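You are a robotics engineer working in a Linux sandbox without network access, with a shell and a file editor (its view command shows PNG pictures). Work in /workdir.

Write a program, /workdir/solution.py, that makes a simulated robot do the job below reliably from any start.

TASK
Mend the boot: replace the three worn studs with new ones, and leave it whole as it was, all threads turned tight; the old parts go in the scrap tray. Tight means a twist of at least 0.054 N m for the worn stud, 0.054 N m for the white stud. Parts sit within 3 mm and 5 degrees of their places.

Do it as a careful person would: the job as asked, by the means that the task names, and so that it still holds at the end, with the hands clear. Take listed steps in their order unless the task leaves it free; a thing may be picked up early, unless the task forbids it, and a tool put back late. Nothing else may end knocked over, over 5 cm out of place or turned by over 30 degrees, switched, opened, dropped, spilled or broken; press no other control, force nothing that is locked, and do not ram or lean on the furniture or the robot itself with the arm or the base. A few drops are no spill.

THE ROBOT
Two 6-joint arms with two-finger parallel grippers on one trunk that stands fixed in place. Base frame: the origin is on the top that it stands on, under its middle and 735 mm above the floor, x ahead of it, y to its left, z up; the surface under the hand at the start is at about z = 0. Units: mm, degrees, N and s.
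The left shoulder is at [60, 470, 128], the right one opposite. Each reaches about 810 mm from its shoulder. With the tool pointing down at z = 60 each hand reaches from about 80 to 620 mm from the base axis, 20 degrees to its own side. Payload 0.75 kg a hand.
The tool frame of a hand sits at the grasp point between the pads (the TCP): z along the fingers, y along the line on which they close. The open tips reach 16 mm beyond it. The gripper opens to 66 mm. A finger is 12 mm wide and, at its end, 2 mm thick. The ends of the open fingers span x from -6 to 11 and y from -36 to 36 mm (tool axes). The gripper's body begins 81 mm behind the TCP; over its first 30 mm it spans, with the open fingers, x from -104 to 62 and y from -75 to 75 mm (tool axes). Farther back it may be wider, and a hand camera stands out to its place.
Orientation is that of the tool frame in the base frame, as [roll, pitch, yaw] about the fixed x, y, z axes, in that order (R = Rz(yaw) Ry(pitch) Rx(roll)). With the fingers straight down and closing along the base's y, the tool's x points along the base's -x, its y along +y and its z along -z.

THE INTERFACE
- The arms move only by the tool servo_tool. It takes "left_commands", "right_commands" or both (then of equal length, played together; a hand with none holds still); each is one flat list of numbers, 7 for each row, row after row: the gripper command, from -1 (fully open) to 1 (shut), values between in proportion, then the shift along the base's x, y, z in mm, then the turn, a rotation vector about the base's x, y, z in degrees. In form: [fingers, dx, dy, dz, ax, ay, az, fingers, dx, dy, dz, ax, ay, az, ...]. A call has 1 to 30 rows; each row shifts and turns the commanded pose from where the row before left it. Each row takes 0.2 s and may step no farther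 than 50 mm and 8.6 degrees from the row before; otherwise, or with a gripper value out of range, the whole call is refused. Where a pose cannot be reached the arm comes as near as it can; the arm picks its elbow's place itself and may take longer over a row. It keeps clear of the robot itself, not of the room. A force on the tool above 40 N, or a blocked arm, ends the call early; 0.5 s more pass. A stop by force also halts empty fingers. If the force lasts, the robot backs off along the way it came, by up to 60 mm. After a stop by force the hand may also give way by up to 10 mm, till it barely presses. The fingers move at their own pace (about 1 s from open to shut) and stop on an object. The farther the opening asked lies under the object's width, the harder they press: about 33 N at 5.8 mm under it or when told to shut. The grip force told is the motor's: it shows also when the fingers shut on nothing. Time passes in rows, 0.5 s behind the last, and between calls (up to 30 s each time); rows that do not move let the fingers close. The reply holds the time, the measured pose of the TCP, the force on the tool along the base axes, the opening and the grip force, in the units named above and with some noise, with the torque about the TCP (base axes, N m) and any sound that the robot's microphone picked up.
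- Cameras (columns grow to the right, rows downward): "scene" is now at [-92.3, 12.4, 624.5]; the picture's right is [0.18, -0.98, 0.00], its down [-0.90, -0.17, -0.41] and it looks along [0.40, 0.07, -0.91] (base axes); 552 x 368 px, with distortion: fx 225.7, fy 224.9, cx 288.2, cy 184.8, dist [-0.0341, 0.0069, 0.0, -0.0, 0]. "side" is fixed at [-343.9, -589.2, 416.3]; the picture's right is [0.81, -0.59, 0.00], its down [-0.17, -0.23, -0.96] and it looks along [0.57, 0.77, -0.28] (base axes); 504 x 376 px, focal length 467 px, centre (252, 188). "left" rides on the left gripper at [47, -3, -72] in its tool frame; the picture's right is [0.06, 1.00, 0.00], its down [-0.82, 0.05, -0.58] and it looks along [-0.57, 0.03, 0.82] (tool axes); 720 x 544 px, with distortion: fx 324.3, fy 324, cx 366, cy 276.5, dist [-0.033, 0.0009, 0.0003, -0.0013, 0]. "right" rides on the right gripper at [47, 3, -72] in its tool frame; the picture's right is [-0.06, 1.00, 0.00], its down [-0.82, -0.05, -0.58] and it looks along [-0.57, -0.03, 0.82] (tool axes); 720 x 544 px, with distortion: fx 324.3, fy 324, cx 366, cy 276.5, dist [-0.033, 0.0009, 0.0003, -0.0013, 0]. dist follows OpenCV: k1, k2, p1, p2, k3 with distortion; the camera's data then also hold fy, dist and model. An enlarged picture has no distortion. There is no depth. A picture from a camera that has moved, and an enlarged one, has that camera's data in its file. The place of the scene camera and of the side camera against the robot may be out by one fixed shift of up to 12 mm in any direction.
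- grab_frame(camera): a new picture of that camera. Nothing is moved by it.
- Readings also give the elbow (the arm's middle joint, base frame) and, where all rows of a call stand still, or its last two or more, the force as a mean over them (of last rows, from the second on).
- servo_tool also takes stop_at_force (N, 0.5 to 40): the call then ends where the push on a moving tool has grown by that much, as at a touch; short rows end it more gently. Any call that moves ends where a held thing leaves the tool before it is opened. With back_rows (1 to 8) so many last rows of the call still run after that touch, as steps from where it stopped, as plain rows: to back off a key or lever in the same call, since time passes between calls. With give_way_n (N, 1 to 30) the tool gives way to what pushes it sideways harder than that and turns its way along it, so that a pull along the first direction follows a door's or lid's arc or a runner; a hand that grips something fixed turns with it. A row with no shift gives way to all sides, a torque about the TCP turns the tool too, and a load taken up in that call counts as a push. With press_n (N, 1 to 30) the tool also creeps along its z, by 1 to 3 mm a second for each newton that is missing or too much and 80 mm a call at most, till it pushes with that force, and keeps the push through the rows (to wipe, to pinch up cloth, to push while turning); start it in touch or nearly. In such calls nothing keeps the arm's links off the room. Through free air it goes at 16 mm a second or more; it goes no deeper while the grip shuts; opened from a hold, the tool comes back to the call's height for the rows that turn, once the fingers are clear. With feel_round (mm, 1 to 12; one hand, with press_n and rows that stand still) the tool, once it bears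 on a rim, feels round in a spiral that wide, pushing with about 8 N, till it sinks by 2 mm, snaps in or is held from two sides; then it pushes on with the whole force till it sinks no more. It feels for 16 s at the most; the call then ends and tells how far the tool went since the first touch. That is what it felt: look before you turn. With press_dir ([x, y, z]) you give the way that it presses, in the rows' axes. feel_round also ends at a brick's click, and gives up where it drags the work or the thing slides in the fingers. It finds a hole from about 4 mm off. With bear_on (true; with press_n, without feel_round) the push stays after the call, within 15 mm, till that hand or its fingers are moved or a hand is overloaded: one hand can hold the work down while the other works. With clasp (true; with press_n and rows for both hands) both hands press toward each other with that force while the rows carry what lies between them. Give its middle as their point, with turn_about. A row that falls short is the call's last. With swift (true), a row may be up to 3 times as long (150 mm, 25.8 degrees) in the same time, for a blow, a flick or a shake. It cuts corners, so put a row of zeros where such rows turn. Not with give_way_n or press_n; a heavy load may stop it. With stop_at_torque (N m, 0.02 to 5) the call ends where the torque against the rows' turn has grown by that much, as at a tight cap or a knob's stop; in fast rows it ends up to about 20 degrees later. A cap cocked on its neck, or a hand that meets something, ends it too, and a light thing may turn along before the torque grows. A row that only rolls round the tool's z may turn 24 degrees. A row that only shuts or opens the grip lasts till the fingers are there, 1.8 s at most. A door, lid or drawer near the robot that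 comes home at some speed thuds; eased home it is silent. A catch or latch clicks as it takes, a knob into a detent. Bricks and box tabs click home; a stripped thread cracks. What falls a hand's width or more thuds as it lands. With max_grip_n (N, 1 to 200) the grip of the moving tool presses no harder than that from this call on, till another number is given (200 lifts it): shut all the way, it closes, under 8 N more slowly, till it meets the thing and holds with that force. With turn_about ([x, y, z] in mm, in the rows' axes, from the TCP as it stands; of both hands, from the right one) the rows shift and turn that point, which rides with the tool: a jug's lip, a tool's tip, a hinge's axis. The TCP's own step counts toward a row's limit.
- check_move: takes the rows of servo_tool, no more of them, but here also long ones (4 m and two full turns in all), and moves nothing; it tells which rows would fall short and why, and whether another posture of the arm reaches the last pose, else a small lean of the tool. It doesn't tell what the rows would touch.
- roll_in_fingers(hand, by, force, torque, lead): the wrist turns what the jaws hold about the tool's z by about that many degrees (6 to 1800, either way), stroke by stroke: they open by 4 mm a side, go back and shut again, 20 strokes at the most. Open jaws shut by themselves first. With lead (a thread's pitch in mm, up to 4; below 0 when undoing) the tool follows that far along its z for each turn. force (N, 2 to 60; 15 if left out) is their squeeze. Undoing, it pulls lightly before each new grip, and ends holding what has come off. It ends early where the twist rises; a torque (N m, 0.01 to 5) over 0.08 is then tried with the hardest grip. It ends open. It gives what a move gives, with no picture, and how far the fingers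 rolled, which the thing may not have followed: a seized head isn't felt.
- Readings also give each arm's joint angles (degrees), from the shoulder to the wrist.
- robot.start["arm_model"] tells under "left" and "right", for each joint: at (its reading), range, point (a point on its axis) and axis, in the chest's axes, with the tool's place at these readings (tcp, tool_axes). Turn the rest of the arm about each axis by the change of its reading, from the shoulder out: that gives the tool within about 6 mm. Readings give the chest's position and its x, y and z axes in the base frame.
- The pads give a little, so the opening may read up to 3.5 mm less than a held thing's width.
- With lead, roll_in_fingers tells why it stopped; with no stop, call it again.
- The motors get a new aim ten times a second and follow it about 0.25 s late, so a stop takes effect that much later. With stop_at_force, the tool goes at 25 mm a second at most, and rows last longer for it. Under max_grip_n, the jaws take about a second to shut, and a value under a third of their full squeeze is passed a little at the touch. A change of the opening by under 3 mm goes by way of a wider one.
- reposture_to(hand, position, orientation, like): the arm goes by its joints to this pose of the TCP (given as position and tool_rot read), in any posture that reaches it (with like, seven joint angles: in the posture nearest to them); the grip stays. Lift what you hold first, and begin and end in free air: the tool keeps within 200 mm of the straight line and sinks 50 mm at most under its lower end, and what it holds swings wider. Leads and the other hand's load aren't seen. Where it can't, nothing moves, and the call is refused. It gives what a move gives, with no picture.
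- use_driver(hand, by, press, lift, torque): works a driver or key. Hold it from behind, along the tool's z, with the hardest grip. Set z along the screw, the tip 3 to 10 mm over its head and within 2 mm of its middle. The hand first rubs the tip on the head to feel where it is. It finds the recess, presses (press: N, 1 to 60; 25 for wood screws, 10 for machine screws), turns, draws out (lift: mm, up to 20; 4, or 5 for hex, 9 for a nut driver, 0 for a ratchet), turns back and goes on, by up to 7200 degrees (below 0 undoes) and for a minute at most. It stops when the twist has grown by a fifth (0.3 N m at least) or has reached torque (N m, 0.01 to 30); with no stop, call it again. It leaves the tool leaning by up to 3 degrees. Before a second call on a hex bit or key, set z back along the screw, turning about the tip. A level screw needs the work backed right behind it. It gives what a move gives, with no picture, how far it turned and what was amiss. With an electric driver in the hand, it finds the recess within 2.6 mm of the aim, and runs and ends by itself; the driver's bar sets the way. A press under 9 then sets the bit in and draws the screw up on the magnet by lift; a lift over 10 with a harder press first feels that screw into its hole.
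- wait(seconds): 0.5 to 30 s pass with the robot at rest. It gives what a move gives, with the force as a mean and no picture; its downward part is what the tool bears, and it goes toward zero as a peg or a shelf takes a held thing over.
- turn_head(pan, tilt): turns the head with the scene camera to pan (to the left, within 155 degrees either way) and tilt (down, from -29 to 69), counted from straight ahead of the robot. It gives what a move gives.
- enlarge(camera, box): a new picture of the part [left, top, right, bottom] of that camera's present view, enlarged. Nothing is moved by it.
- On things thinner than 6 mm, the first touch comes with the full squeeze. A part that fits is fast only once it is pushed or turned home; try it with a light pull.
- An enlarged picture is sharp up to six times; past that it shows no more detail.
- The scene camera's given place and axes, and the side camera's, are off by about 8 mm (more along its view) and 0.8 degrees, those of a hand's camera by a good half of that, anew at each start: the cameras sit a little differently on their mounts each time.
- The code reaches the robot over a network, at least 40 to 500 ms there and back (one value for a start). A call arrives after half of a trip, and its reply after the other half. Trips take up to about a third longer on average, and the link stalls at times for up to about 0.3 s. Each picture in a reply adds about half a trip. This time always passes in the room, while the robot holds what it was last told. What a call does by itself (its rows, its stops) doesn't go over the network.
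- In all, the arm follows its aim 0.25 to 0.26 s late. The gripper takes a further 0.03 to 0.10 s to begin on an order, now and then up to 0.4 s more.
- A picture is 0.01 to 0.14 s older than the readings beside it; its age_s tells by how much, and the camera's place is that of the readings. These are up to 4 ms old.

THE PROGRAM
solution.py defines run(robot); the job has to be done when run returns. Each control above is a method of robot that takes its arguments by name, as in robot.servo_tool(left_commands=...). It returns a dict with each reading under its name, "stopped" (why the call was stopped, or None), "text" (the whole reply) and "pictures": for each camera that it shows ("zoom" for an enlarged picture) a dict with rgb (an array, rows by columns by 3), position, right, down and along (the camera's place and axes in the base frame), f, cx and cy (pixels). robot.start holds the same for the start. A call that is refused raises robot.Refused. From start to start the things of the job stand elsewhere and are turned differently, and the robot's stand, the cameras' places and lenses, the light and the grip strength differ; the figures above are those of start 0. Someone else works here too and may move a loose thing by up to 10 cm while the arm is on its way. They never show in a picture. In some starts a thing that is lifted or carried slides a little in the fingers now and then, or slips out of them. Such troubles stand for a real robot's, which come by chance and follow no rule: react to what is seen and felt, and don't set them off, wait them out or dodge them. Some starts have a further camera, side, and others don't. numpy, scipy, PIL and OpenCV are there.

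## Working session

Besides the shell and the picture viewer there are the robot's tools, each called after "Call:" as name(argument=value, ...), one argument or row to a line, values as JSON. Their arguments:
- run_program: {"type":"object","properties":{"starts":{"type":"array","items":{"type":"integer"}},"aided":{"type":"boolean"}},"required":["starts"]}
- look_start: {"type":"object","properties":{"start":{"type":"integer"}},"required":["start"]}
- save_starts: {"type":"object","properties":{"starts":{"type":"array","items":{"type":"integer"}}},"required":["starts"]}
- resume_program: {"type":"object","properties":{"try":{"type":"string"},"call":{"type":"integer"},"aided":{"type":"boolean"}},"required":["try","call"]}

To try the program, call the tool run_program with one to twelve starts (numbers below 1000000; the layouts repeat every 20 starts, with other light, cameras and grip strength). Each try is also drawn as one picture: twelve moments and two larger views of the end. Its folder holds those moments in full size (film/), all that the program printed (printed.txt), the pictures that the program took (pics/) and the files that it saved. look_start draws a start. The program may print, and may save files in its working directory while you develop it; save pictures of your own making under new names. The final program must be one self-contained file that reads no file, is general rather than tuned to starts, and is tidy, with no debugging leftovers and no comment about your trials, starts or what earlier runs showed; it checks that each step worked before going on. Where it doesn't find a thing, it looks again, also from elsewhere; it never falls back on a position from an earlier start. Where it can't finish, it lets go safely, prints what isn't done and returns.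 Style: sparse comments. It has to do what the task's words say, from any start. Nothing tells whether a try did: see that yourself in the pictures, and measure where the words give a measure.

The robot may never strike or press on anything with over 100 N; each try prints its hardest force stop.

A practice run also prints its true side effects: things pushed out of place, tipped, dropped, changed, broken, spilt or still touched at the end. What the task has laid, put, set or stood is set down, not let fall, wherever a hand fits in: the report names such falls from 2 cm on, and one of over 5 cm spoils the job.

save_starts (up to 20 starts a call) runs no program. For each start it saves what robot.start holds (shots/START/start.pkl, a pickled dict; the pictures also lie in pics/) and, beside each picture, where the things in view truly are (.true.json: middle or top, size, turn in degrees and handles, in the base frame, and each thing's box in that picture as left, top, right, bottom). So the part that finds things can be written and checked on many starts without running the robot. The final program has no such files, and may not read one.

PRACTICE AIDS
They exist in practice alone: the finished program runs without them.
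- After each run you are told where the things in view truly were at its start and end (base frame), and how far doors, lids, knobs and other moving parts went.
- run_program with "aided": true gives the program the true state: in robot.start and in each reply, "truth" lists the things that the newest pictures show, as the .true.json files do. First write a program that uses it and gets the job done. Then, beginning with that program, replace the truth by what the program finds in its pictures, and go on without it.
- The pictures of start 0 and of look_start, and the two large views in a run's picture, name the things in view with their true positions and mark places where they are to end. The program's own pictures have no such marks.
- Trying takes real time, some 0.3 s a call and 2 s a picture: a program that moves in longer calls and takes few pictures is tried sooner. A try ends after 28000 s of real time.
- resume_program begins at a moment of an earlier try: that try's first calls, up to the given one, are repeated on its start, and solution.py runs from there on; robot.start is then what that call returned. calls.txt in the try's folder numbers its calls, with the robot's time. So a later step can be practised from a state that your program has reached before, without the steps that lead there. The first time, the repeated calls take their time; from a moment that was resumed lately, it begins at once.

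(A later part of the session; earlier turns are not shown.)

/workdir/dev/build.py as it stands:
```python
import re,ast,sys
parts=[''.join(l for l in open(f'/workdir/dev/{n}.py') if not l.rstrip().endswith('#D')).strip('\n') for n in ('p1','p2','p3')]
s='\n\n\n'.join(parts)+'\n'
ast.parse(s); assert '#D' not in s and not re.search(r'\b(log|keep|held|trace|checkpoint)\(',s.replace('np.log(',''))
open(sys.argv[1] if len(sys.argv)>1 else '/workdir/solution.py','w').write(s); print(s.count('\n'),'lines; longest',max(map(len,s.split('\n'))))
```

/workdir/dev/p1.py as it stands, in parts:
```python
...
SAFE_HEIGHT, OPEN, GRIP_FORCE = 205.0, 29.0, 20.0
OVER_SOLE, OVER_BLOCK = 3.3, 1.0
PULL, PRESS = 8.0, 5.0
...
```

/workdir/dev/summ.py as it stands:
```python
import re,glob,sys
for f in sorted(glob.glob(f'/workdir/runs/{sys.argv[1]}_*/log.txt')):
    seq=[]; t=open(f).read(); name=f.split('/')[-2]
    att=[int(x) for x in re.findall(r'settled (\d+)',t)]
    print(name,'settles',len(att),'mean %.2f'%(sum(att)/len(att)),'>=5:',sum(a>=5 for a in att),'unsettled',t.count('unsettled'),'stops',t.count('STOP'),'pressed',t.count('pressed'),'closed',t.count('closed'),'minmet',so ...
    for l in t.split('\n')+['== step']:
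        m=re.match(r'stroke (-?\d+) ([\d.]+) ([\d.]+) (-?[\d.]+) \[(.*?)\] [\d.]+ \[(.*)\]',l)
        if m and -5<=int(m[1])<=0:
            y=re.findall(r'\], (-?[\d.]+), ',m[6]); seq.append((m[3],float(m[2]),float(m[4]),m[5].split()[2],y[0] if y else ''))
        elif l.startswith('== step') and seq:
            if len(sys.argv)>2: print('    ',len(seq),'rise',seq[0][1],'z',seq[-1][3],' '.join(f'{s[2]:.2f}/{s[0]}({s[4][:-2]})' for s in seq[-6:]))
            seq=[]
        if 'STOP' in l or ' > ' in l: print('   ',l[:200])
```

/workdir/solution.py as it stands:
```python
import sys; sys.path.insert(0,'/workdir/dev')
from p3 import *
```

Call:
run_program(
  starts=[512,514,529,555,191,560,572,573,576,567,571,578],
  aided=true,
)

```text
start 512: the program ran to its end; ended at 998 s after 581 calls; force stops 0; side effects: none; picture: runs/049_start512/film.png
truly, at the start (base frame, mm): white stud middle [147.0, -161.0, 31.0], turned -90.0 degrees; white stud middle [186.0, -48.0, 140.0], turned -90.0 degrees; white stud middle [128.0, 10.0, 140.0], turned -90.0 degrees; white stud middle [147.0, -208.0, 31.0], turned -90.0 degrees; white stud middle [147.0, -255.0, 31.0], turned -90.0 degrees; white stud middle [178.0, 140.0, 140.0], turned -90.0 degrees; worn stud middle [134.0, -48.0, 137.0], turned -90.0 degrees; worn stud middle [186.0, 10.0, 137.0], turned -90.0 degrees; worn stud middle [135.0, 140.0, 137.0], turned -90.0 degrees; scrap tray top [157.0, 287.0, 12.0], turned -87.0 degrees; boot stand middle [157.0, 42.0, 71.0], turned -90.0 degrees; stud leaflet middle [428.0, 42.0, 133.0], turned -103.0 degrees; red work board middle [157.0, 42.0, 4.0], turned -90.0 degrees; stud block middle [147.0, -208.0, 16.0], turned -90.0 degrees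; scrap tray middle [157.0, 287.0, 19.0], turned -87.0 degrees
truly, at the end (base frame, mm): white stud middle [185.0, 11.0, 140.0], turned -111.0 degrees; white stud middle [185.0, -47.0, 140.0], turned -90.0 degrees; white stud middle [127.0, 11.0, 140.0], turned -90.0 degrees; white stud middle [133.0, -47.0, 140.0], turned 74.0 degrees; white stud middle [135.0, 141.0, 140.0], turned 154.0 degrees; white stud middle [178.0, 141.0, 140.0], turned -90.0 degrees; worn stud middle [172.0, 274.0, 20.0], turned 160.0 degrees; worn stud middle [170.0, 309.0, 20.0], turned 83.0 degrees; worn stud middle [151.0, 284.0, 20.0], turned 116.0 degrees; scrap tray top [157.0, 287.0, 12.0], turned -87.0 degrees; scrap tray middle [157.0, 287.0, 19.0], turned -87.0 degrees; stud block middle [147.0, -208.0, 16.0], turned -90.0 degrees; stud leaflet middle [428.0, 42.0, 133.0], turned -103.0 degrees; boot stand middle [156.0, 43.0, 71.0], turned -90.0 degrees
Done: three new studs are tight, the worn ones lie in the tray.

start 514: the program ran to its end; ended at 982 s after 560 calls; force stops 0; side effects: none; picture: runs/049_start514/film.png
truly, at the start (base frame, mm): white stud middle [197.0, -161.0, 31.0], turned -90.0 degrees; white stud middle [236.0, -48.0, 140.0], turned -90.0 degrees; white stud middle [178.0, 10.0, 140.0], turned -90.0 degrees; white stud middle [197.0, -208.0, 31.0], turned -90.0 degrees; white stud middle [197.0, -255.0, 31.0], turned -90.0 degrees; white stud middle [228.0, 140.0, 140.0], turned -90.0 degrees; worn stud middle [184.0, -48.0, 137.0], turned -90.0 degrees; worn stud middle [236.0, 10.0, 137.0], turned -90.0 degrees; worn stud middle [185.0, 140.0, 137.0], turned -90.0 degrees; scrap tray top [207.0, 287.0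, 12.0], turned -87.0 degrees; boot stand middle [207.0, 42.0, 71.0], turned -90.0 degrees; stud leaflet middle [489.0, 152.0, 133.0], turned -106.0 degrees; stud block middle [197.0, -208.0, 16.0], turned -90.0 degrees; red work board middle [207.0, 42.0, 4.0], turned -90.0 degrees; scrap tray middle [207.0, 287.0, 19.0], turned -87.0 degrees
truly, at the end (base frame, mm): white stud middle [235.0, 10.0, 140.0], turned -124.0 degrees; white stud middle [235.0, -48.0, 140.0], turned -90.0 degrees; white stud middle [177.0, 10.0, 140.0], turned -90.0 degrees; white stud middle [183.0, -48.0, 140.0], turned 180.0 degrees; white stud middle [185.0, 140.0, 140.0], turned 167.0 degrees; white stud middle [228.0, 140.0, 140.0], turned -90.0 degrees; worn stud middle [218.0, 276.0, 21.0], turned 104.0 degrees; worn stud middle [190.0, 308.0, 20.0], turned 97.0 degrees; worn stud middle [217.0, 302.0, 21.0], turned 107.0 degrees; scrap tray top [207.0, 287.0, 12.0], turned -87.0 degrees; scrap tray middle [207.0, 287.0, 19.0], turned -87.0 degrees; stud block middle [197.0, -208.0, 16.0], turned -90.0 degrees; stud leaflet middle [489.0, 152.0, 133.0], turned -106.0 degrees; boot stand middle [207.0, 42.0, 71.0], turned -90.0 degrees
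Done: three new studs are tight, the worn ones lie in the tray.

start 529: the program ran to its end; ended at 1015 s after 658 calls; force stops 0; side effects: none; picture: runs/049_start529/film.png
truly, at the start (base frame, mm): white stud middle [297.0, -161.0, 31.0], turned -90.0 degrees; white stud middle [336.0, -48.0, 140.0], turned -90.0 degrees; white stud middle [278.0, 10.0, 140.0], turned -90.0 degrees; white stud middle [297.0, -208.0, 31.0], turned -90.0 degrees; white stud middle [297.0, -255.0, 31.0], turned -90.0 degrees; white stud middle [328.0, 140.0, 140.0], turned -90.0 degrees; worn stud middle [284.0, -48.0, 137.0], turned -90.0 degrees; worn stud middle [336.0, 10.0, 137.0], turned -90.0 degrees; worn stud middle [285.0, 140.0, 137.0], turned -90.0 degrees; scrap tray top [307.0, 287.0, 12.0], turned -87.0 degrees; boot stand middle [307.0, 42.0, 71.0], turned -90.0 degrees; stud block middle [297.0, -208.0, 16.0], turned -90.0 degrees; red work board middle [307.0, 42.0, 4.0], turned -90.0 degrees; scrap tray middle [307.0, 287.0, 19.0], turned -87.0 degrees; stud leaflet middle [587.0, 139.0, 133.0], turned -101.0 degrees
truly, at the end (base frame, mm): white stud middle [336.0, 11.0, 140.0], turned -169.0 degrees; white stud middle [336.0, -47.0, 140.0], turned -90.0 degrees; white stud middle [278.0, 11.0, 140.0], turned -90.0 degrees; white stud middle [284.0, -47.0, 140.0], turned 174.0 degrees; white stud middle [284.0, 141.0, 140.0], turned -125.0 degrees; white stud middle [327.0, 141.0, 140.0], turned -90.0 degrees; worn stud middle [322.0, 286.0, 20.0], turned 169.0 degrees; worn stud middle [296.0, 309.0, 21.0], turned 112.0 degrees; worn stud middle [303.0, 264.0, 21.0], turned -163.0 degrees; scrap tray top [307.0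, 287.0, 12.0], turned -87.0 degrees; scrap tray middle [307.0, 287.0, 19.0], turned -87.0 degrees; stud block middle [297.0, -208.0, 16.0], turned -90.0 degrees; boot stand middle [307.0, 43.0, 71.0], turned -90.0 degrees
Done: three new studs are tight, the worn ones lie in the tray.

start 555: the program ran to its end; ended at 1017 s after 574 calls; force stops 0; side effects: none; picture: runs/049_start555/film.png
truly, at the start (base frame, mm): white stud middle [197.0, -161.0, 31.0], turned -90.0 degrees; white stud middle [236.0, -48.0, 140.0], turned -90.0 degrees; white stud middle [178.0, 10.0, 140.0], turned -90.0 degrees; white stud middle [197.0, -208.0, 31.0], turned -90.0 degrees; white stud middle [197.0, -255.0, 31.0], turned -90.0 degrees; white stud middle [228.0, 140.0, 140.0], turned -90.0 degrees; worn stud middle [184.0, -48.0, 137.0], turned -90.0 degrees; worn stud middle [236.0, 10.0, 137.0], turned -90.0 degrees; worn stud middle [185.0, 140.0, 137.0], turned -90.0 degrees; scrap tray top [223.0, 236.0, 12.0], turned 178.0 degrees; boot stand middle [207.0, 42.0, 71.0], turned -90.0 degrees; scrap tray middle [223.0, 236.0, 19.0], turned 178.0 degrees; red work board middle [207.0, 42.0, 4.0], turned -90.0 degrees; stud leaflet middle [493.0, 32.0, 133.0], turned -83.0 degrees; stud block middle [197.0, -208.0, 16.0], turned -90.0 degrees
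truly, at the end (base frame, mm): white stud middle [236.0, 10.0, 140.0], turned -117.0 degrees; white stud middle [236.0, -48.0, 140.0], turned -90.0 degrees; white stud middle [178.0, 10.0, 140.0], turned -90.0 degrees; white stud middle [184.0, -48.0, 140.0], turned -172.0 degrees; white stud middle [185.0, 140.0, 140.0], turned 162.0 degrees; white stud middle [228.0, 140.0, 140.0], turned -90.0 degrees; worn stud middle [200.0, 251.0, 21.0], turned 105.0 degrees; worn stud middle [233.0, 250.0, 20.0], turned -175.0 degrees; worn stud middle [261.0, 238.0, 20.0], turned -47.0 degrees; scrap tray top [223.0, 236.0, 12.0], turned 178.0 degrees; scrap tray middle [223.0, 236.0, 19.0], turned 178.0 degrees; stud block middle [197.0, -208.0, 16.0], turned -90.0 degrees; boot stand middle [207.0, 42.0, 71.0], turned -90.0 degrees
Done: three new studs are tight, the worn ones lie in the tray.

start 191: the program ran to its end; ended at 1027 s after 612 calls; force stops 1, the hardest at 40 N; side effects: none; picture: runs/049_start191/film.png
truly, at the start (base frame, mm): white stud middle [147.0, -211.0, 31.0], turned -90.0 degrees; white stud middle [186.0, -98.0, 140.0], turned -90.0 degrees; white stud middle [128.0, -40.0, 140.0], turned -90.0 degrees; white stud middle [147.0, -258.0, 31.0], turned -90.0 degrees; white stud middle [147.0, -305.0, 31.0], turned -90.0 degrees; white stud middle [178.0, 90.0, 140.0], turned -90.0 degrees; worn stud middle [134.0, -98.0, 137.0], turned -90.0 degrees; worn stud middle [186.0, -40.0, 137.0], turned -90.0 degrees; worn stud middle [135.0, 90.0, 137.0], turned -90.0 degrees; scrap tray top [157.0, 237.0, 12.0], turned -87.0 degrees; stud leaflet middle [483.0, -68.0, 133.0], turned -93.0 degrees; stud block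 middle [147.0, -258.0, 16.0], turned -90.0 degrees; boot stand middle [157.0, -8.0, 71.0], turned -90.0 degrees; red work board middle [157.0, -8.0, 4.0], turned -90.0 degrees; scrap tray middle [157.0, 237.0, 19.0], turned -87.0 degrees
truly, at the end (base frame, mm): white stud middle [185.0, -41.0, 140.0], turned -110.0 degrees; white stud middle [185.0, -99.0, 140.0], turned -90.0 degrees; white stud middle [127.0, -41.0, 140.0], turned -90.0 degrees; white stud middle [133.0, -99.0, 140.0], turned -166.0 degrees; white stud middle [135.0, 89.0, 140.0], turned 112.0 degrees; white stud middle [178.0, 89.0, 140.0], turned -90.0 degrees; worn stud middle [168.0, 223.0, 21.0], turned 164.0 degrees; worn stud middle [160.0, 259.0, 21.0], turned 91.0 degrees; worn stud middle [146.0, 232.0, 21.0], turned 116.0 degrees; scrap tray top [157.0, 237.0, 12.0], turned -87.0 degrees; stud block middle [148.0, -257.0, 16.0], turned -89.0 degrees; scrap tray middle [157.0, 237.0, 19.0], turned -87.0 degrees; stud leaflet middle [483.0, -68.0, 133.0], turned -93.0 degrees
Trouble: the right arm was stopped in row 3 (right hand): the force on the tool passed its limit at 40 N (the readings are from after the stop); the commanded pose is now the measured one
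Done: three new studs are tight, the worn ones lie in the tray.

start 560: the program ran to its end; ended at 985 s after 577 calls; force stops 0; side effects: none; picture: runs/049_start560/film.png
truly, at the start (base frame, mm): white stud middle [147.0, -161.0, 31.0], turned -90.0 degrees; white stud middle [186.0, -48.0, 140.0], turned -90.0 degrees; white stud middle [128.0, 10.0, 140.0], turned -90.0 degrees; white stud middle [147.0, -208.0, 31.0], turned -90.0 degrees; white stud middle [147.0, -255.0, 31.0], turned -90.0 degrees; white stud middle [178.0, 140.0, 140.0], turned -90.0 degrees; worn stud middle [134.0, -48.0, 137.0], turned -90.0 degrees; worn stud middle [186.0, 10.0, 137.0], turned -90.0 degrees; worn stud middle [135.0, 140.0, 137.0], turned -90.0 degrees; scrap tray top [157.0, 287.0, 12.0], turned -87.0 degrees; stud leaflet middle [419.0, -55.0, 133.0], turned -99.0 degrees; boot stand middle [157.0, 42.0, 71.0], turned -90.0 degrees; stud block middle [147.0, -208.0, 16.0], turned -90.0 degrees; red work board middle [157.0, 42.0, 4.0], turned -90.0 degrees; scrap tray middle [157.0, 287.0, 19.0], turned -87.0 degrees
truly, at the end (base frame, mm): white stud middle [185.0, 10.0, 140.0], turned -107.0 degrees; white stud middle [185.0, -48.0, 140.0], turned -90.0 degrees; white stud middle [127.0, 10.0, 140.0], turned -90.0 degrees; white stud middle [133.0, -48.0, 140.0], turned 78.0 degrees; white stud middle [135.0, 140.0, 140.0], turned 155.0 degrees; white stud middle [178.0, 140.0, 140.0], turned -90.0 degrees; worn stud middle [169.0, 274.0, 21.0], turned 164.0 degrees; worn stud middle [169.0, 302.0, 20.0], turned 99.0 degrees; worn stud middle [146.0, 282.0, 20.0], turned 119.0 degrees; scrap tray top [157.0, 286.0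, 12.0], turned -87.0 degrees; scrap tray middle [157.0, 286.0, 19.0], turned -87.0 degrees; stud block middle [147.0, -208.0, 16.0], turned -90.0 degrees; stud leaflet middle [419.0, -55.0, 133.0], turned -99.0 degrees
Done: three new studs are tight, the worn ones lie in the tray.

start 572: the program ran to its end; ended at 1060 s after 558 calls; force stops 0; side effects: none; picture: runs/049_start572/film.png
truly, at the start (base frame, mm): white stud middle [147.0, -161.0, 31.0], turned -90.0 degrees; white stud middle [186.0, -48.0, 140.0], turned -90.0 degrees; white stud middle [128.0, 10.0, 140.0], turned -90.0 degrees; white stud middle [147.0, -208.0, 31.0], turned -90.0 degrees; white stud middle [147.0, -255.0, 31.0], turned -90.0 degrees; white stud middle [178.0, 140.0, 140.0], turned -90.0 degrees; worn stud middle [134.0, -48.0, 137.0], turned -90.0 degrees; worn stud middle [186.0, 10.0, 137.0], turned -90.0 degrees; worn stud middle [135.0, 140.0, 137.0], turned -90.0 degrees; scrap tray top [157.0, 287.0, 12.0], turned -87.0 degrees; boot stand middle [157.0, 42.0, 71.0], turned -90.0 degrees; stud leaflet middle [428.0, 42.0, 133.0], turned -103.0 degrees; stud block middle [147.0, -208.0, 16.0], turned -90.0 degrees; red work board middle [157.0, 42.0, 4.0], turned -90.0 degrees; scrap tray middle [157.0, 287.0, 19.0], turned -87.0 degrees
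truly, at the end (base frame, mm): white stud middle [185.0, 9.0, 140.0], turned -112.0 degrees; white stud middle [185.0, -49.0, 140.0], turned -90.0 degrees; white stud middle [127.0, 10.0, 140.0], turned -90.0 degrees; white stud middle [133.0, -49.0, 140.0], turned 74.0 degrees; white stud middle [135.0, 139.0, 140.0], turned 155.0 degrees; white stud middle [178.0, 139.0, 140.0], turned -90.0 degrees; worn stud middle [165.0, 278.0, 21.0], turned 164.0 degrees; worn stud middle [171.0, 305.0, 20.0], turned 79.0 degrees; worn stud middle [147.0, 286.0, 20.0], turned 118.0 degrees; scrap tray top [157.0, 287.0, 12.0], turned -87.0 degrees; scrap tray middle [157.0, 287.0, 19.0], turned -87.0 degrees; stud block middle [147.0, -208.0, 16.0], turned -90.0 degrees; stud leaflet middle [428.0, 42.0, 133.0], turned -103.0 degrees
Done: three new studs are tight, the worn ones lie in the tray.

start 573: the program ran to its end; ended at 881 s after 559 calls; force stops 0; side effects: none; picture: runs/049_start573/film.png
truly, at the start (base frame, mm): white stud middle [147.0, -161.0, 31.0], turned -90.0 degrees; white stud middle [186.0, -48.0, 140.0], turned -90.0 degrees; white stud middle [128.0, 10.0, 140.0], turned -90.0 degrees; white stud middle [147.0, -208.0, 31.0], turned -90.0 degrees; white stud middle [147.0, -255.0, 31.0], turned -90.0 degrees; white stud middle [178.0, 140.0, 140.0], turned -90.0 degrees; worn stud middle [134.0, -48.0, 137.0], turned -90.0 degrees; worn stud middle [186.0, 10.0, 137.0], turned -90.0 degrees; worn stud middle [135.0, 140.0, 137.0], turned -90.0 degrees; scrap tray top [157.0, 287.0, 12.0], turned -87.0 degrees; boot stand middle [157.0, 42.0, 71.0], turned -90.0 degrees; stud leaflet middle [489.0, 11.0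, 133.0], turned -91.0 degrees; stud block middle [147.0, -208.0, 16.0], turned -90.0 degrees; red work board middle [157.0, 42.0, 4.0], turned -90.0 degrees; scrap tray middle [157.0, 287.0, 19.0], turned -87.0 degrees
truly, at the end (base frame, mm): white stud middle [185.0, 10.0, 140.0], turned -113.0 degrees; white stud middle [185.0, -48.0, 140.0], turned -90.0 degrees; white stud middle [127.0, 10.0, 140.0], turned -90.0 degrees; white stud middle [133.0, -48.0, 140.0], turned 133.0 degrees; white stud middle [135.0, 140.0, 140.0], turned 163.0 degrees; white stud middle [178.0, 140.0, 140.0], turned -90.0 degrees; worn stud middle [153.0, 269.0, 21.0], turned 110.0 degrees; worn stud middle [148.0, 304.0, 20.0], turned 105.0 degrees; worn stud middle [176.0, 288.0, 21.0], turned 104.0 degrees; scrap tray top [157.0, 287.0, 12.0], turned -87.0 degrees; scrap tray middle [157.0, 287.0, 19.0], turned -87.0 degrees; stud block middle [147.0, -208.0, 16.0], turned -90.0 degrees
Done: three new studs are tight, the worn ones lie in the tray.

start 576: the program ran to its end; ended at 998 s after 655 calls; force stops 0; side effects: none; picture: runs/049_start576/film.png
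truly, at the start (base frame, mm): white stud middle [297.0, -211.0, 31.0], turned -90.0 degrees; white stud middle [336.0, -98.0, 140.0], turned -90.0 degrees; white stud middle [278.0, -40.0, 140.0], turned -90.0 degrees; white stud middle [297.0, -258.0, 31.0], turned -90.0 degrees; white stud middle [297.0, -305.0, 31.0], turned -90.0 degrees; white stud middle [328.0, 90.0, 140.0], turned -90.0 degrees; worn stud middle [284.0, -98.0, 137.0], turned -90.0 degrees; worn stud middle [336.0, -40.0, 137.0], turned -90.0 degrees; worn stud middle [285.0, 90.0, 137.0], turned -90.0 degrees; scrap tray top [307.0, 237.0, 12.0], turned -87.0 degrees; boot stand middle [307.0, -8.0, 71.0], turned -90.0 degrees; stud block middle [297.0, -258.0, 16.0], turned -90.0 degrees; red work board middle [307.0, -8.0, 4.0], turned -90.0 degrees; scrap tray middle [307.0, 237.0, 19.0], turned -87.0 degrees; stud leaflet middle [572.0, 80.0, 133.0], turned -91.0 degrees
truly, at the end (base frame, mm): white stud middle [334.0, -40.0, 140.0], turned -123.0 degrees; white stud middle [333.0, -98.0, 140.0], turned -91.0 degrees; white stud middle [276.0, -39.0, 140.0], turned -91.0 degrees; white stud middle [284.0, 91.0, 140.0], turned 44.0 degrees; white stud middle [281.0, -97.0, 140.0], turned 119.0 degrees; white stud middle [327.0, 90.0, 140.0], turned -91.0 degrees; worn stud middle [310.0, 220.0, 20.0], turned 161.0 degrees; worn stud middle [297.0, 264.0, 20.0], turned 164.0 degrees; worn stud middle [313.0, 254.0, 21.0], turned 109.0 degrees; scrap tray top [307.0, 237.0, 12.0], turned -87.0 degrees; stud block middle [297.0, -258.0, 16.0], turned -90.0 degrees; scrap tray middle [307.0, 237.0, 19.0], turned -87.0 degrees
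Trouble: the right hand does not get to its place
Done: three new studs are tight, the worn ones lie in the tray.

start 567: the program ran to its end; ended at 965 s after 590 calls; force stops 0; side effects: none; picture: runs/049_start567/film.png
truly, at the start (base frame, mm): white stud middle [247.0, -161.0, 31.0], turned -90.0 degrees; white stud middle [286.0, -48.0, 140.0], turned -90.0 degrees; white stud middle [228.0, 10.0, 140.0], turned -90.0 degrees; white stud middle [247.0, -208.0, 31.0], turned -90.0 degrees; white stud middle [247.0, -255.0, 31.0], turned -90.0 degrees; white stud middle [278.0, 140.0, 140.0], turned -90.0 degrees; worn stud middle [234.0, -48.0, 137.0], turned -90.0 degrees; worn stud middle [286.0, 10.0, 137.0], turned -90.0 degrees; worn stud middle [235.0, 140.0, 137.0], turned -90.0 degrees; scrap tray top [384.0, 110.0, 9.0], turned -76.0 degrees; boot stand middle [257.0, 42.0, 71.0], turned -90.0 degrees; stud block middle [247.0, -208.0, 16.0], turned -90.0 degrees; red work board middle [257.0, 42.0, 4.0], turned -90.0 degrees; scrap tray middle [385.0, 110.0, 16.0], turned -76.0 degrees; stud leaflet middle [567.0, 112.0, 133.0], turned -93.0 degrees
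truly, at the end (base frame, mm): white stud middle [286.0, 10.0, 140.0], turned -121.0 degrees; white stud middle [286.0, -48.0, 140.0], turned -90.0 degrees; white stud middle [228.0, 11.0, 140.0], turned -90.0 degrees; white stud middle [234.0, -47.0, 140.0], turned -178.0 degrees; white stud middle [235.0, 141.0, 140.0], turned 168.0 degrees; white stud middle [278.0, 140.0, 140.0], turned -90.0 degrees; worn stud middle [407.0, 95.0, 15.0], turned -160.0 degrees; worn stud middle [399.0, 143.0, 16.0], turned 124.0 degrees; worn stud middle [412.0, 115.0, 15.0], turned 94.0 degrees; scrap tray top [384.0, 110.0, 9.0], turned -76.0 degrees; stud block middle [247.0, -207.0, 16.0], turned -90.0 degrees; scrap tray middle [385.0, 110.0, 16.0], turned -76.0 degrees; boot stand middle [257.0, 42.0, 71.0], turned -90.0 degrees; stud leaflet middle [567.0, 112.0, 133.0], turned -93.0 degrees
Done: three new studs are tight, the worn ones lie in the tray.

start 571: the program ran to its end; ended at 1044 s after 578 calls; force stops 0; side effects: none; picture: runs/049_start571/film.png
truly, at the start (base frame, mm): white stud middle [147.0, -211.0, 31.0], turned -90.0 degrees; white stud middle [186.0, -98.0, 140.0], turned -90.0 degrees; white stud middle [128.0, -40.0, 140.0], turned -90.0 degrees; white stud middle [147.0, -258.0, 31.0], turned -90.0 degrees; white stud middle [147.0, -305.0, 31.0], turned -90.0 degrees; white stud middle [178.0, 90.0, 140.0], turned -90.0 degrees; worn stud middle [134.0, -98.0, 137.0], turned -90.0 degrees; worn stud middle [186.0, -40.0, 137.0], turned -90.0 degrees; worn stud middle [135.0, 90.0, 137.0], turned -90.0 degrees; scrap tray top [157.0, 237.0, 12.0], turned -87.0 degrees; stud block middle [147.0, -258.0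, 16.0], turned -90.0 degrees; stud leaflet middle [483.0, -68.0, 133.0], turned -93.0 degrees; boot stand middle [157.0, -8.0, 71.0], turned -90.0 degrees; red work board middle [157.0, -8.0, 4.0], turned -90.0 degrees; scrap tray middle [157.0, 237.0, 19.0], turned -87.0 degrees
truly, at the end (base frame, mm): white stud middle [186.0, -40.0, 140.0], turned -111.0 degrees; white stud middle [185.0, -98.0, 140.0], turned -90.0 degrees; white stud middle [128.0, -40.0, 140.0], turned -90.0 degrees; white stud middle [133.0, -98.0, 140.0], turned 75.0 degrees; white stud middle [135.0, 90.0, 140.0], turned 113.0 degrees; white stud middle [178.0, 90.0, 140.0], turned -90.0 degrees; worn stud middle [171.0, 221.0, 21.0], turned 164.0 degrees; worn stud middle [148.0, 264.0, 20.0], turned 91.0 degrees; worn stud middle [149.0, 232.0, 21.0], turned 116.0 degrees; scrap tray top [157.0, 237.0, 12.0], turned -87.0 degrees; stud block middle [147.0, -258.0, 16.0], turned -90.0 degrees; scrap tray middle [157.0, 237.0, 19.0], turned -87.0 degrees; stud leaflet middle [483.0, -68.0, 133.0], turned -93.0 degrees
Done: three new studs are tight, the worn ones lie in the tray.

start 578: the program ran to its end; ended at 1098 s after 622 calls; force stops 0; side effects: none; picture: runs/049_start578/film.png
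truly, at the start (base frame, mm): white stud middle [247.0, -161.0, 31.0], turned -90.0 degrees; white stud middle [286.0, -48.0, 140.0], turned -90.0 degrees; white stud middle [228.0, 10.0, 140.0], turned -90.0 degrees; white stud middle [247.0, -208.0, 31.0], turned -90.0 degrees; white stud middle [247.0, -255.0, 31.0], turned -90.0 degrees; white stud middle [278.0, 140.0, 140.0], turned -90.0 degrees; worn stud middle [234.0, -48.0, 137.0], turned -90.0 degrees; worn stud middle [286.0, 10.0, 137.0], turned -90.0 degrees; worn stud middle [235.0, 140.0, 137.0], turned -90.0 degrees; scrap tray top [257.0, 287.0, 12.0], turned -87.0 degrees; boot stand middle [257.0, 42.0, 71.0], turned -90.0 degrees; stud block middle [247.0, -208.0, 16.0], turned -90.0 degrees; red work board middle [257.0, 42.0, 4.0], turned -90.0 degrees; scrap tray middle [257.0, 287.0, 19.0], turned -87.0 degrees; stud leaflet middle [555.0, 58.0, 133.0], turned -80.0 degrees
truly, at the end (base frame, mm): white stud middle [233.0, -48.0, 140.0], turned -119.0 degrees; white stud middle [285.0, -49.0, 140.0], turned -90.0 degrees; white stud middle [227.0, 10.0, 140.0], turned -90.0 degrees; white stud middle [285.0, 9.0, 140.0], turned 178.0 degrees; white stud middle [235.0, 140.0, 140.0], turned 168.0 degrees; white stud middle [278.0, 139.0, 140.0], turned -90.0 degrees; worn stud middle [245.0, 304.0, 20.0], turned 177.0 degrees; worn stud middle [269.0, 282.0, 21.0], turned 104.0 degrees; worn stud middle [270.0, 315.0, 21.0], turned 109.0 degrees; scrap tray top [257.0, 287.0, 12.0], turned -87.0 degrees; scrap tray middle [257.0, 287.0, 19.0], turned -87.0 degrees; stud block middle [247.0, -208.0, 16.0], turned -90.0 degrees; boot stand middle [256.0, 42.0, 71.0], turned -90.0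 degrees
Done: three new studs are tight, the worn ones lie in the tray.
```

```bash
cd /workdir; python3 dev/summ.py 049 | cut -c1-130; cd runs; n=$(grep -n "STOP" 049_start191/log.txt | head -1 | cut -d: -f1); sed -n "$((n-16)),$((n+2))p" 049_start191/log.txt | grep -v "colour\|pic " | cut -c1-190; echo; n=$(grep -n "unsettled" 049_start576/log.txt | head -1 | cut -d: -f1); sed -n "$((n-20)),$((n+3))p" 049_start576/log.txt | grep -v "colour\|pic " | cut -c1-200
```

```text
049_start191 settles 107 mean 0.94 >=5: 2 unsettled 0 stops 1 pressed 5 closed 40 minmet [0.51, 0.53, 0.56]
       STOP stopped in row 3 (right hand): the force on the tool passed its limit at 40 N (the readings are from after the stop); 
          attempt:507 > work:483 > advance:443 > fetch:303 > close_on:203 > settle:326 > move:241
049_start512 settles 102 mean 1.07 >=5: 2 unsettled 0 stops 0 pressed 4 closed 40 minmet [0.57, 0.61, 0.64]
049_start514 settles 100 mean 0.92 >=5: 2 unsettled 0 stops 0 pressed 4 closed 39 minmet [0.64, 0.66, 0.71]
049_start529 settles 112 mean 1.28 >=5: 5 unsettled 0 stops 0 pressed 4 closed 44 minmet [0.41, 0.42, 0.52]
049_start555 settles 102 mean 1.02 >=5: 2 unsettled 0 stops 0 pressed 4 closed 40 minmet [0.64, 0.7, 0.71]
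049_start560 settles 102 mean 1.02 >=5: 3 unsettled 0 stops 0 pressed 4 closed 40 minmet [0.63, 0.64, 0.65]
049_start567 settles 109 mean 0.80 >=5: 2 unsettled 0 stops 0 pressed 4 closed 43 minmet [0.67, 0.68, 0.7]
049_start571 settles 103 mean 0.93 >=5: 1 unsettled 0 stops 0 pressed 4 closed 40 minmet [0.61, 0.62, 0.63]
049_start572 settles 102 mean 0.82 >=5: 1 unsettled 0 stops 0 pressed 4 closed 40 minmet [0.63, 0.66, 0.68]
049_start573 settles 100 mean 0.96 >=5: 2 unsettled 0 stops 0 pressed 4 closed 39 minmet [0.44, 0.66, 0.67]
049_start576 settles 110 mean 0.73 >=5: 0 unsettled 1 stops 0 pressed 2 closed 45 minmet [0.53, 0.58, 0.63]
          attempt:507 > work:483 > advance:435 > start_thread:320 > settle:331
049_start578 settles 113 mean 1.02 >=5: 3 unsettled 0 stops 0 pressed 4 closed 45 minmet [0.59, 0.62, 0.63]
look right stud block [-1.18  0.04  0.54 -0.03  0.01  0.06] 0.91 -> [ 0.08 -0.33  0.57] [ 1.6  -1.24  1.62]
      try 0 [ -0.81   2.66 -25.17] want [ 0.32  3.95  2.12  0.23 -5.57  0.38] got [ 0.35  4.58  2.29  0.4  -6.02  0.08] lag [-1.54  0.9  -0.35  0.02 -0.43  0.13] q [-17.29 137.01]
      try 1 [0.69 0.06 3.23] want [ 0.   -0.82  0.   -0.21  0.2   0.  ] got [-0.11 -1.22  0.17 -0.29  0.08 -0.24] lag [-1.54  0.49 -0.35 -0.03 -0.17  0.13] q [-12.71 139.3 ]
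   settled 2 [-0.51  0.46 -0.87 -0.54  0.33 -0.52]
look right stud block [ 0.16 -0.    0.18 -0.1   0.28 -0.03] 0.86 -> [ 0.24 -0.33  0.75] [ 1.51 -0.96  1.59]
      try 0 [ -0.67   0.46 -19.05] want [ 0.31  3.14  1.56 -0.12 -4.28  0.84] got [ 0.05  2.95  1.52 -0.15 -3.82  0.62] lag [-1.32  0.49 -0.4  -0.08 -0.17  0.16] q [-13.92 139.47]
   settled 1 [-0.57  1.36 -0.95  0.21 -0.08  0.01]
look right stud block [-0.43 -0.49  0.57 -0.02 -0.68 -0.05] 0.79 -> [-0.19 -0.82  1.32] [ 1.48 -1.64  1.55]
      try 0 [-0.15  1.86 -1.52] want [ 0.    0.37  0.    0.33 -0.63  0.  ] got [-0.14  0.02  0.    0.24 -0.07 -0.39] lag [-1.32  0.55 -0.4  -0.07 -0.43  0.16] q [-10.97 140.99]
      try 1 [-0.15  1.66 -1.42] want [ 0.    0.35  0.    0.31 -0.56  0.  ] got [-0.08  0.   -0.    0.13 -0.02  0.13] lag [-1.32  0.73 -0.41 -0.07 -0.78  0.16] q [-10.95 141.  ]
      try 2 [-0.15  1.56 -1.42] want [ 0.    0.35  0.    0.29 -0.54  0.  ] got [-0.09  0.01 -0.03  0.25 -0.02 -0.04] lag [-1.32  0.9  -0.41 -0.07 -1.11  0.16] q [-10.95 141.  ]
      try 3 [ 0.05  1.16 -1.52] want [ 0.    0.38  0.    0.17 -0.47  0.  ] got [ 0.01 -0.01  0.01 -0.01 -0.1   0.52] lag [-1.32  1.08 -0.4  -0.06 -1.38  0.12] q [-10.95 140.97]
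   STOP stopped in row 3 (right hand): the force on the tool passed its limit at 40 N (the readings are from after the stop); the commanded pose is now the measured one
      attempt:507 > work:483 > advance:443 > fetch:303 > close_on:203 > settle:326 > move:241
      at 679.4 [ 151.61 -265.12   42.62] [('white', [146.0, -210.0, 31.0], -89.0, 0), ('white', [186.0, -98.0, 140.0], -90.0, 0), ('white', [128.0, -40.0, 140.0], -90.0, 0), ('white', [147.0

   load (np.float64(-1.5), -1, 0) [ 0.34 -0.06 -0.51  0.03  0.64  0.05] 0.81 [ 2.41  0.06 18.34] -17.2
look right boot [-0.37  0.01  0.06  0.06 -0.11 -0.02] 1.0 -> [ 0.69  0.37 -3.7 ] [-2.2  -2.11  5.54]
      try 0 [ 0.61  1.19 -9.59] want [ 0.    0.93  0.    0.   -0.16  0.  ] got [-0.    1.07 -0.02 -0.09  0.01 -0.04] lag [-1.55 -0.22 -0.31  0.04 -0.22 -0.13] q [43.3  35.67]
   settled 1 [-0.09  0.59  1.61  0.4  -1.08  1.69]
   load (np.float64(-1.5), -1, 0) [ 0.32 -0.01 -0.53 -0.03  0.66  0.07] 0.72 [ 2.42  0.01 18.35] -17.2
look right boot [-0.29 -0.25 -0.22  0.09  0.02 -0.31] 0.98 -> [ 0.4   0.11 -3.92] [-2.11 -2.08  5.22]
      try 0 [ 0.13  0.84 -0.15] want [ 0.    0.    0.    0.08 -0.24  0.  ] got [-0.02 -0.07  0.65  0.05 -0.55  0.02] lag [-1.55 -0.27 -0.3   0.05 -0.27 -0.13] q [44.37 35.66]
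      try 1 [-0.07  0.64  2.55] want [ 0.18  0.   -0.49 -0.46  0.16 -1.82] got [ 0.17  0.02 -1.   -0.63  0.3  -1.89] lag [-1.53 -0.25 -0.72 -0.37 -0.18 -0.09] q [44.3  36.31]
      try 2 [-0.97 -0.36 -2.55] want [0.   0.23 0.   0.2  0.27 0.  ] got [-0.01  0.08  0.48 -0.06 -0.09  0.06] lag [-1.53 -0.25 -0.44 -0.35 -0.2  -0.11] q [44.32 35.31]
      try 3 [-0.87  0.44  1.15] want [0.   0.   0.   0.29 0.   0.  ] got [-0.11  0.04  0.05  0.42 -0.01  0.02] lag [-1.53 -0.2  -0.72 -0.63 -0.2   0.08] q [44.4  35.78]
      try 4 [-0.67  0.34  1.55] want [ 0.   -0.13  0.    0.22  0.    0.  ] got [ 0.02 -0.13  0.4   0.17 -0.52  0.02] lag [-1.55 -0.22 -0.73 -0.64 -0.19  0.08] q [44.44 35.83]
      try 5 [-0.37 -0.56  1.95] want [ 0.   -0.2   0.    0.    0.16  0.  ] got [-0.01  0.05  0.39 -0.01 -0.19  0.08] lag [-1.55 -0.22 -0.95 -0.86  0.12  0.39] q [44.31 36.23]
      try 6 [-0.37 -0.26  4.65] want [ 0.   -0.44  0.    0.06  0.    0.  ] got [ 0.03 -0.09 -1.35  0.06  0.84 -0.02] lag [-1.64 -0.22 -1.16 -1.07  0.12  0.57] q [44.36 36.62]
      try 7 [ 0.03 -0.76 -3.75] want [ 0.    0.32  0.   -0.12  0.28  0.  ] got [-0.01  0.48 -0.55 -0.39  0.66  0.15] lag [-1.83 -0.22 -0.46 -0.37 -0.45 -0.  ] q [44.27 35.27]
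      try 8 [-0.97  0.34 -1.15] want [0.   0.13 0.   0.3  0.05 0.  ] got [-0.01  0.48 -0.04  0.38  0.12  0.05] lag [-1.83 -0.26 -0.12 -0.03 -0.45 -0.21] q [44.75 34.72]
      try 9 [ 0.13 -0.16  3.45] want [ 0.   -0.33  0.   -0.06  0.    0.  ] got [ 0.   -0.22  0.45 -0.08 -0.28 -0.04] lag [-1.83 -0.45 -0.11 -0.02 -0.45 -0.23] q [45.23 34.68]
      try 10 [0.03 0.14 3.65] want [ 0.   -0.34  0.    0.   -0.1   0.  ] got [ 0.02  0.02  0.05 -0.04 -0.23  0.09] lag [-1.86 -0.45 -0.37 -0.28 -0.33 -0.1 ] q [45.01 35.12]
      try 11 [-0.27 -0.46  3.95] want [ 0.   -0.38  0.    0.    0.09  0.  ] got [-0.01 -0.5   1.04 -0.03 -0.69 -0.04] lag [-2.05 -0.45 -0.38 -0.29 -0.29 -0.1 ] q [45.03 35.17]
   unsettled [-0.27 -0.46  3.95  0.38 -0.58  0.25] [[-0.06 -2.01 -1.08 -0.15 -0.29 -0.21]
 [ 0.18 -0.45 -0.99  0.33  0.42  0.01]]
      attempt:507 > work:483 > advance:435 > start_thread:320 > settle:331
      at 526.8 [284.7   88.61 157.28] [('white', [297.0, -211.0, 31.0], -90.0, 0), ('white', [335.0, -98.0, 140.0], -90.0, 0), ('white', [277.0, -40.0, 140.0], -90.0, 0), ('white', [285.0, 90.0, 145.0
```

```bash
cd /workdir/dev; sed -i 's/^OVER_SOLE, OVER_BLOCK = 3.3, 1.0/OVER_SOLE, OVER_BLOCK = 3.3, 2.0/' p1.py; grep -n "^OVER_SOLE" p1.py; rm -rf bak5; mkdir bak5; cp p1.py p2.py p3.py bak5/; python3 build.py; cd ..; python3 -c "import solution"; cp solution.py dev/sol_v3.py; diff dev/sol_v2.py dev/sol_v3.py | grep -c '^[<>]'; python3 -m pyflakes solution.py 2>&1 | head -3; grep -n "#" solution.py | cut -c1-150
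```

```text
35:OVER_SOLE, OVER_BLOCK = 3.3, 2.0
1199 lines; longest 145
24
python3.13: No module named pyflakes
13:# The parts, in mm. A stud's heights count from the underside of its hexagon.
15:CONES = {"new": [(7.8, HEX_HEIGHT), (5.5, 16.3), (4.0, 18.0)], "worn": [(7.7, HEX_HEIGHT), (6.8, 11.6)]}  # radius, height
23:# The arms, in mm and degrees, joints from the shoulder out.
28:ELBOW_ROOM = {"left": 65.0, "right": 150.0}  # a wall stands close beside the left arm
33:# The work: mm, N and N m.
228:        x, spread = np.r_[step, np.zeros(6)], np.r_[spread, [0.3] * 5, 0.01]  # the last six: blur swells each layer's outlines
334:        self.lean = {}  # by how much each hand has to lean to work here
377:        self.frames = {}  # for each hand that has seen it: that hand's shift and spin
445:        self.lag = np.array([SAG - FRICTION, SAG + FRICTION])  # of each joint behind its aim, going down and going up
720:    # Getting about
760:    # Finding things
876:    # Working on a stud. Way is 1 to undo and -1 to do up; roll is the tool's yaw from its bearing.
1087:    # The job
```

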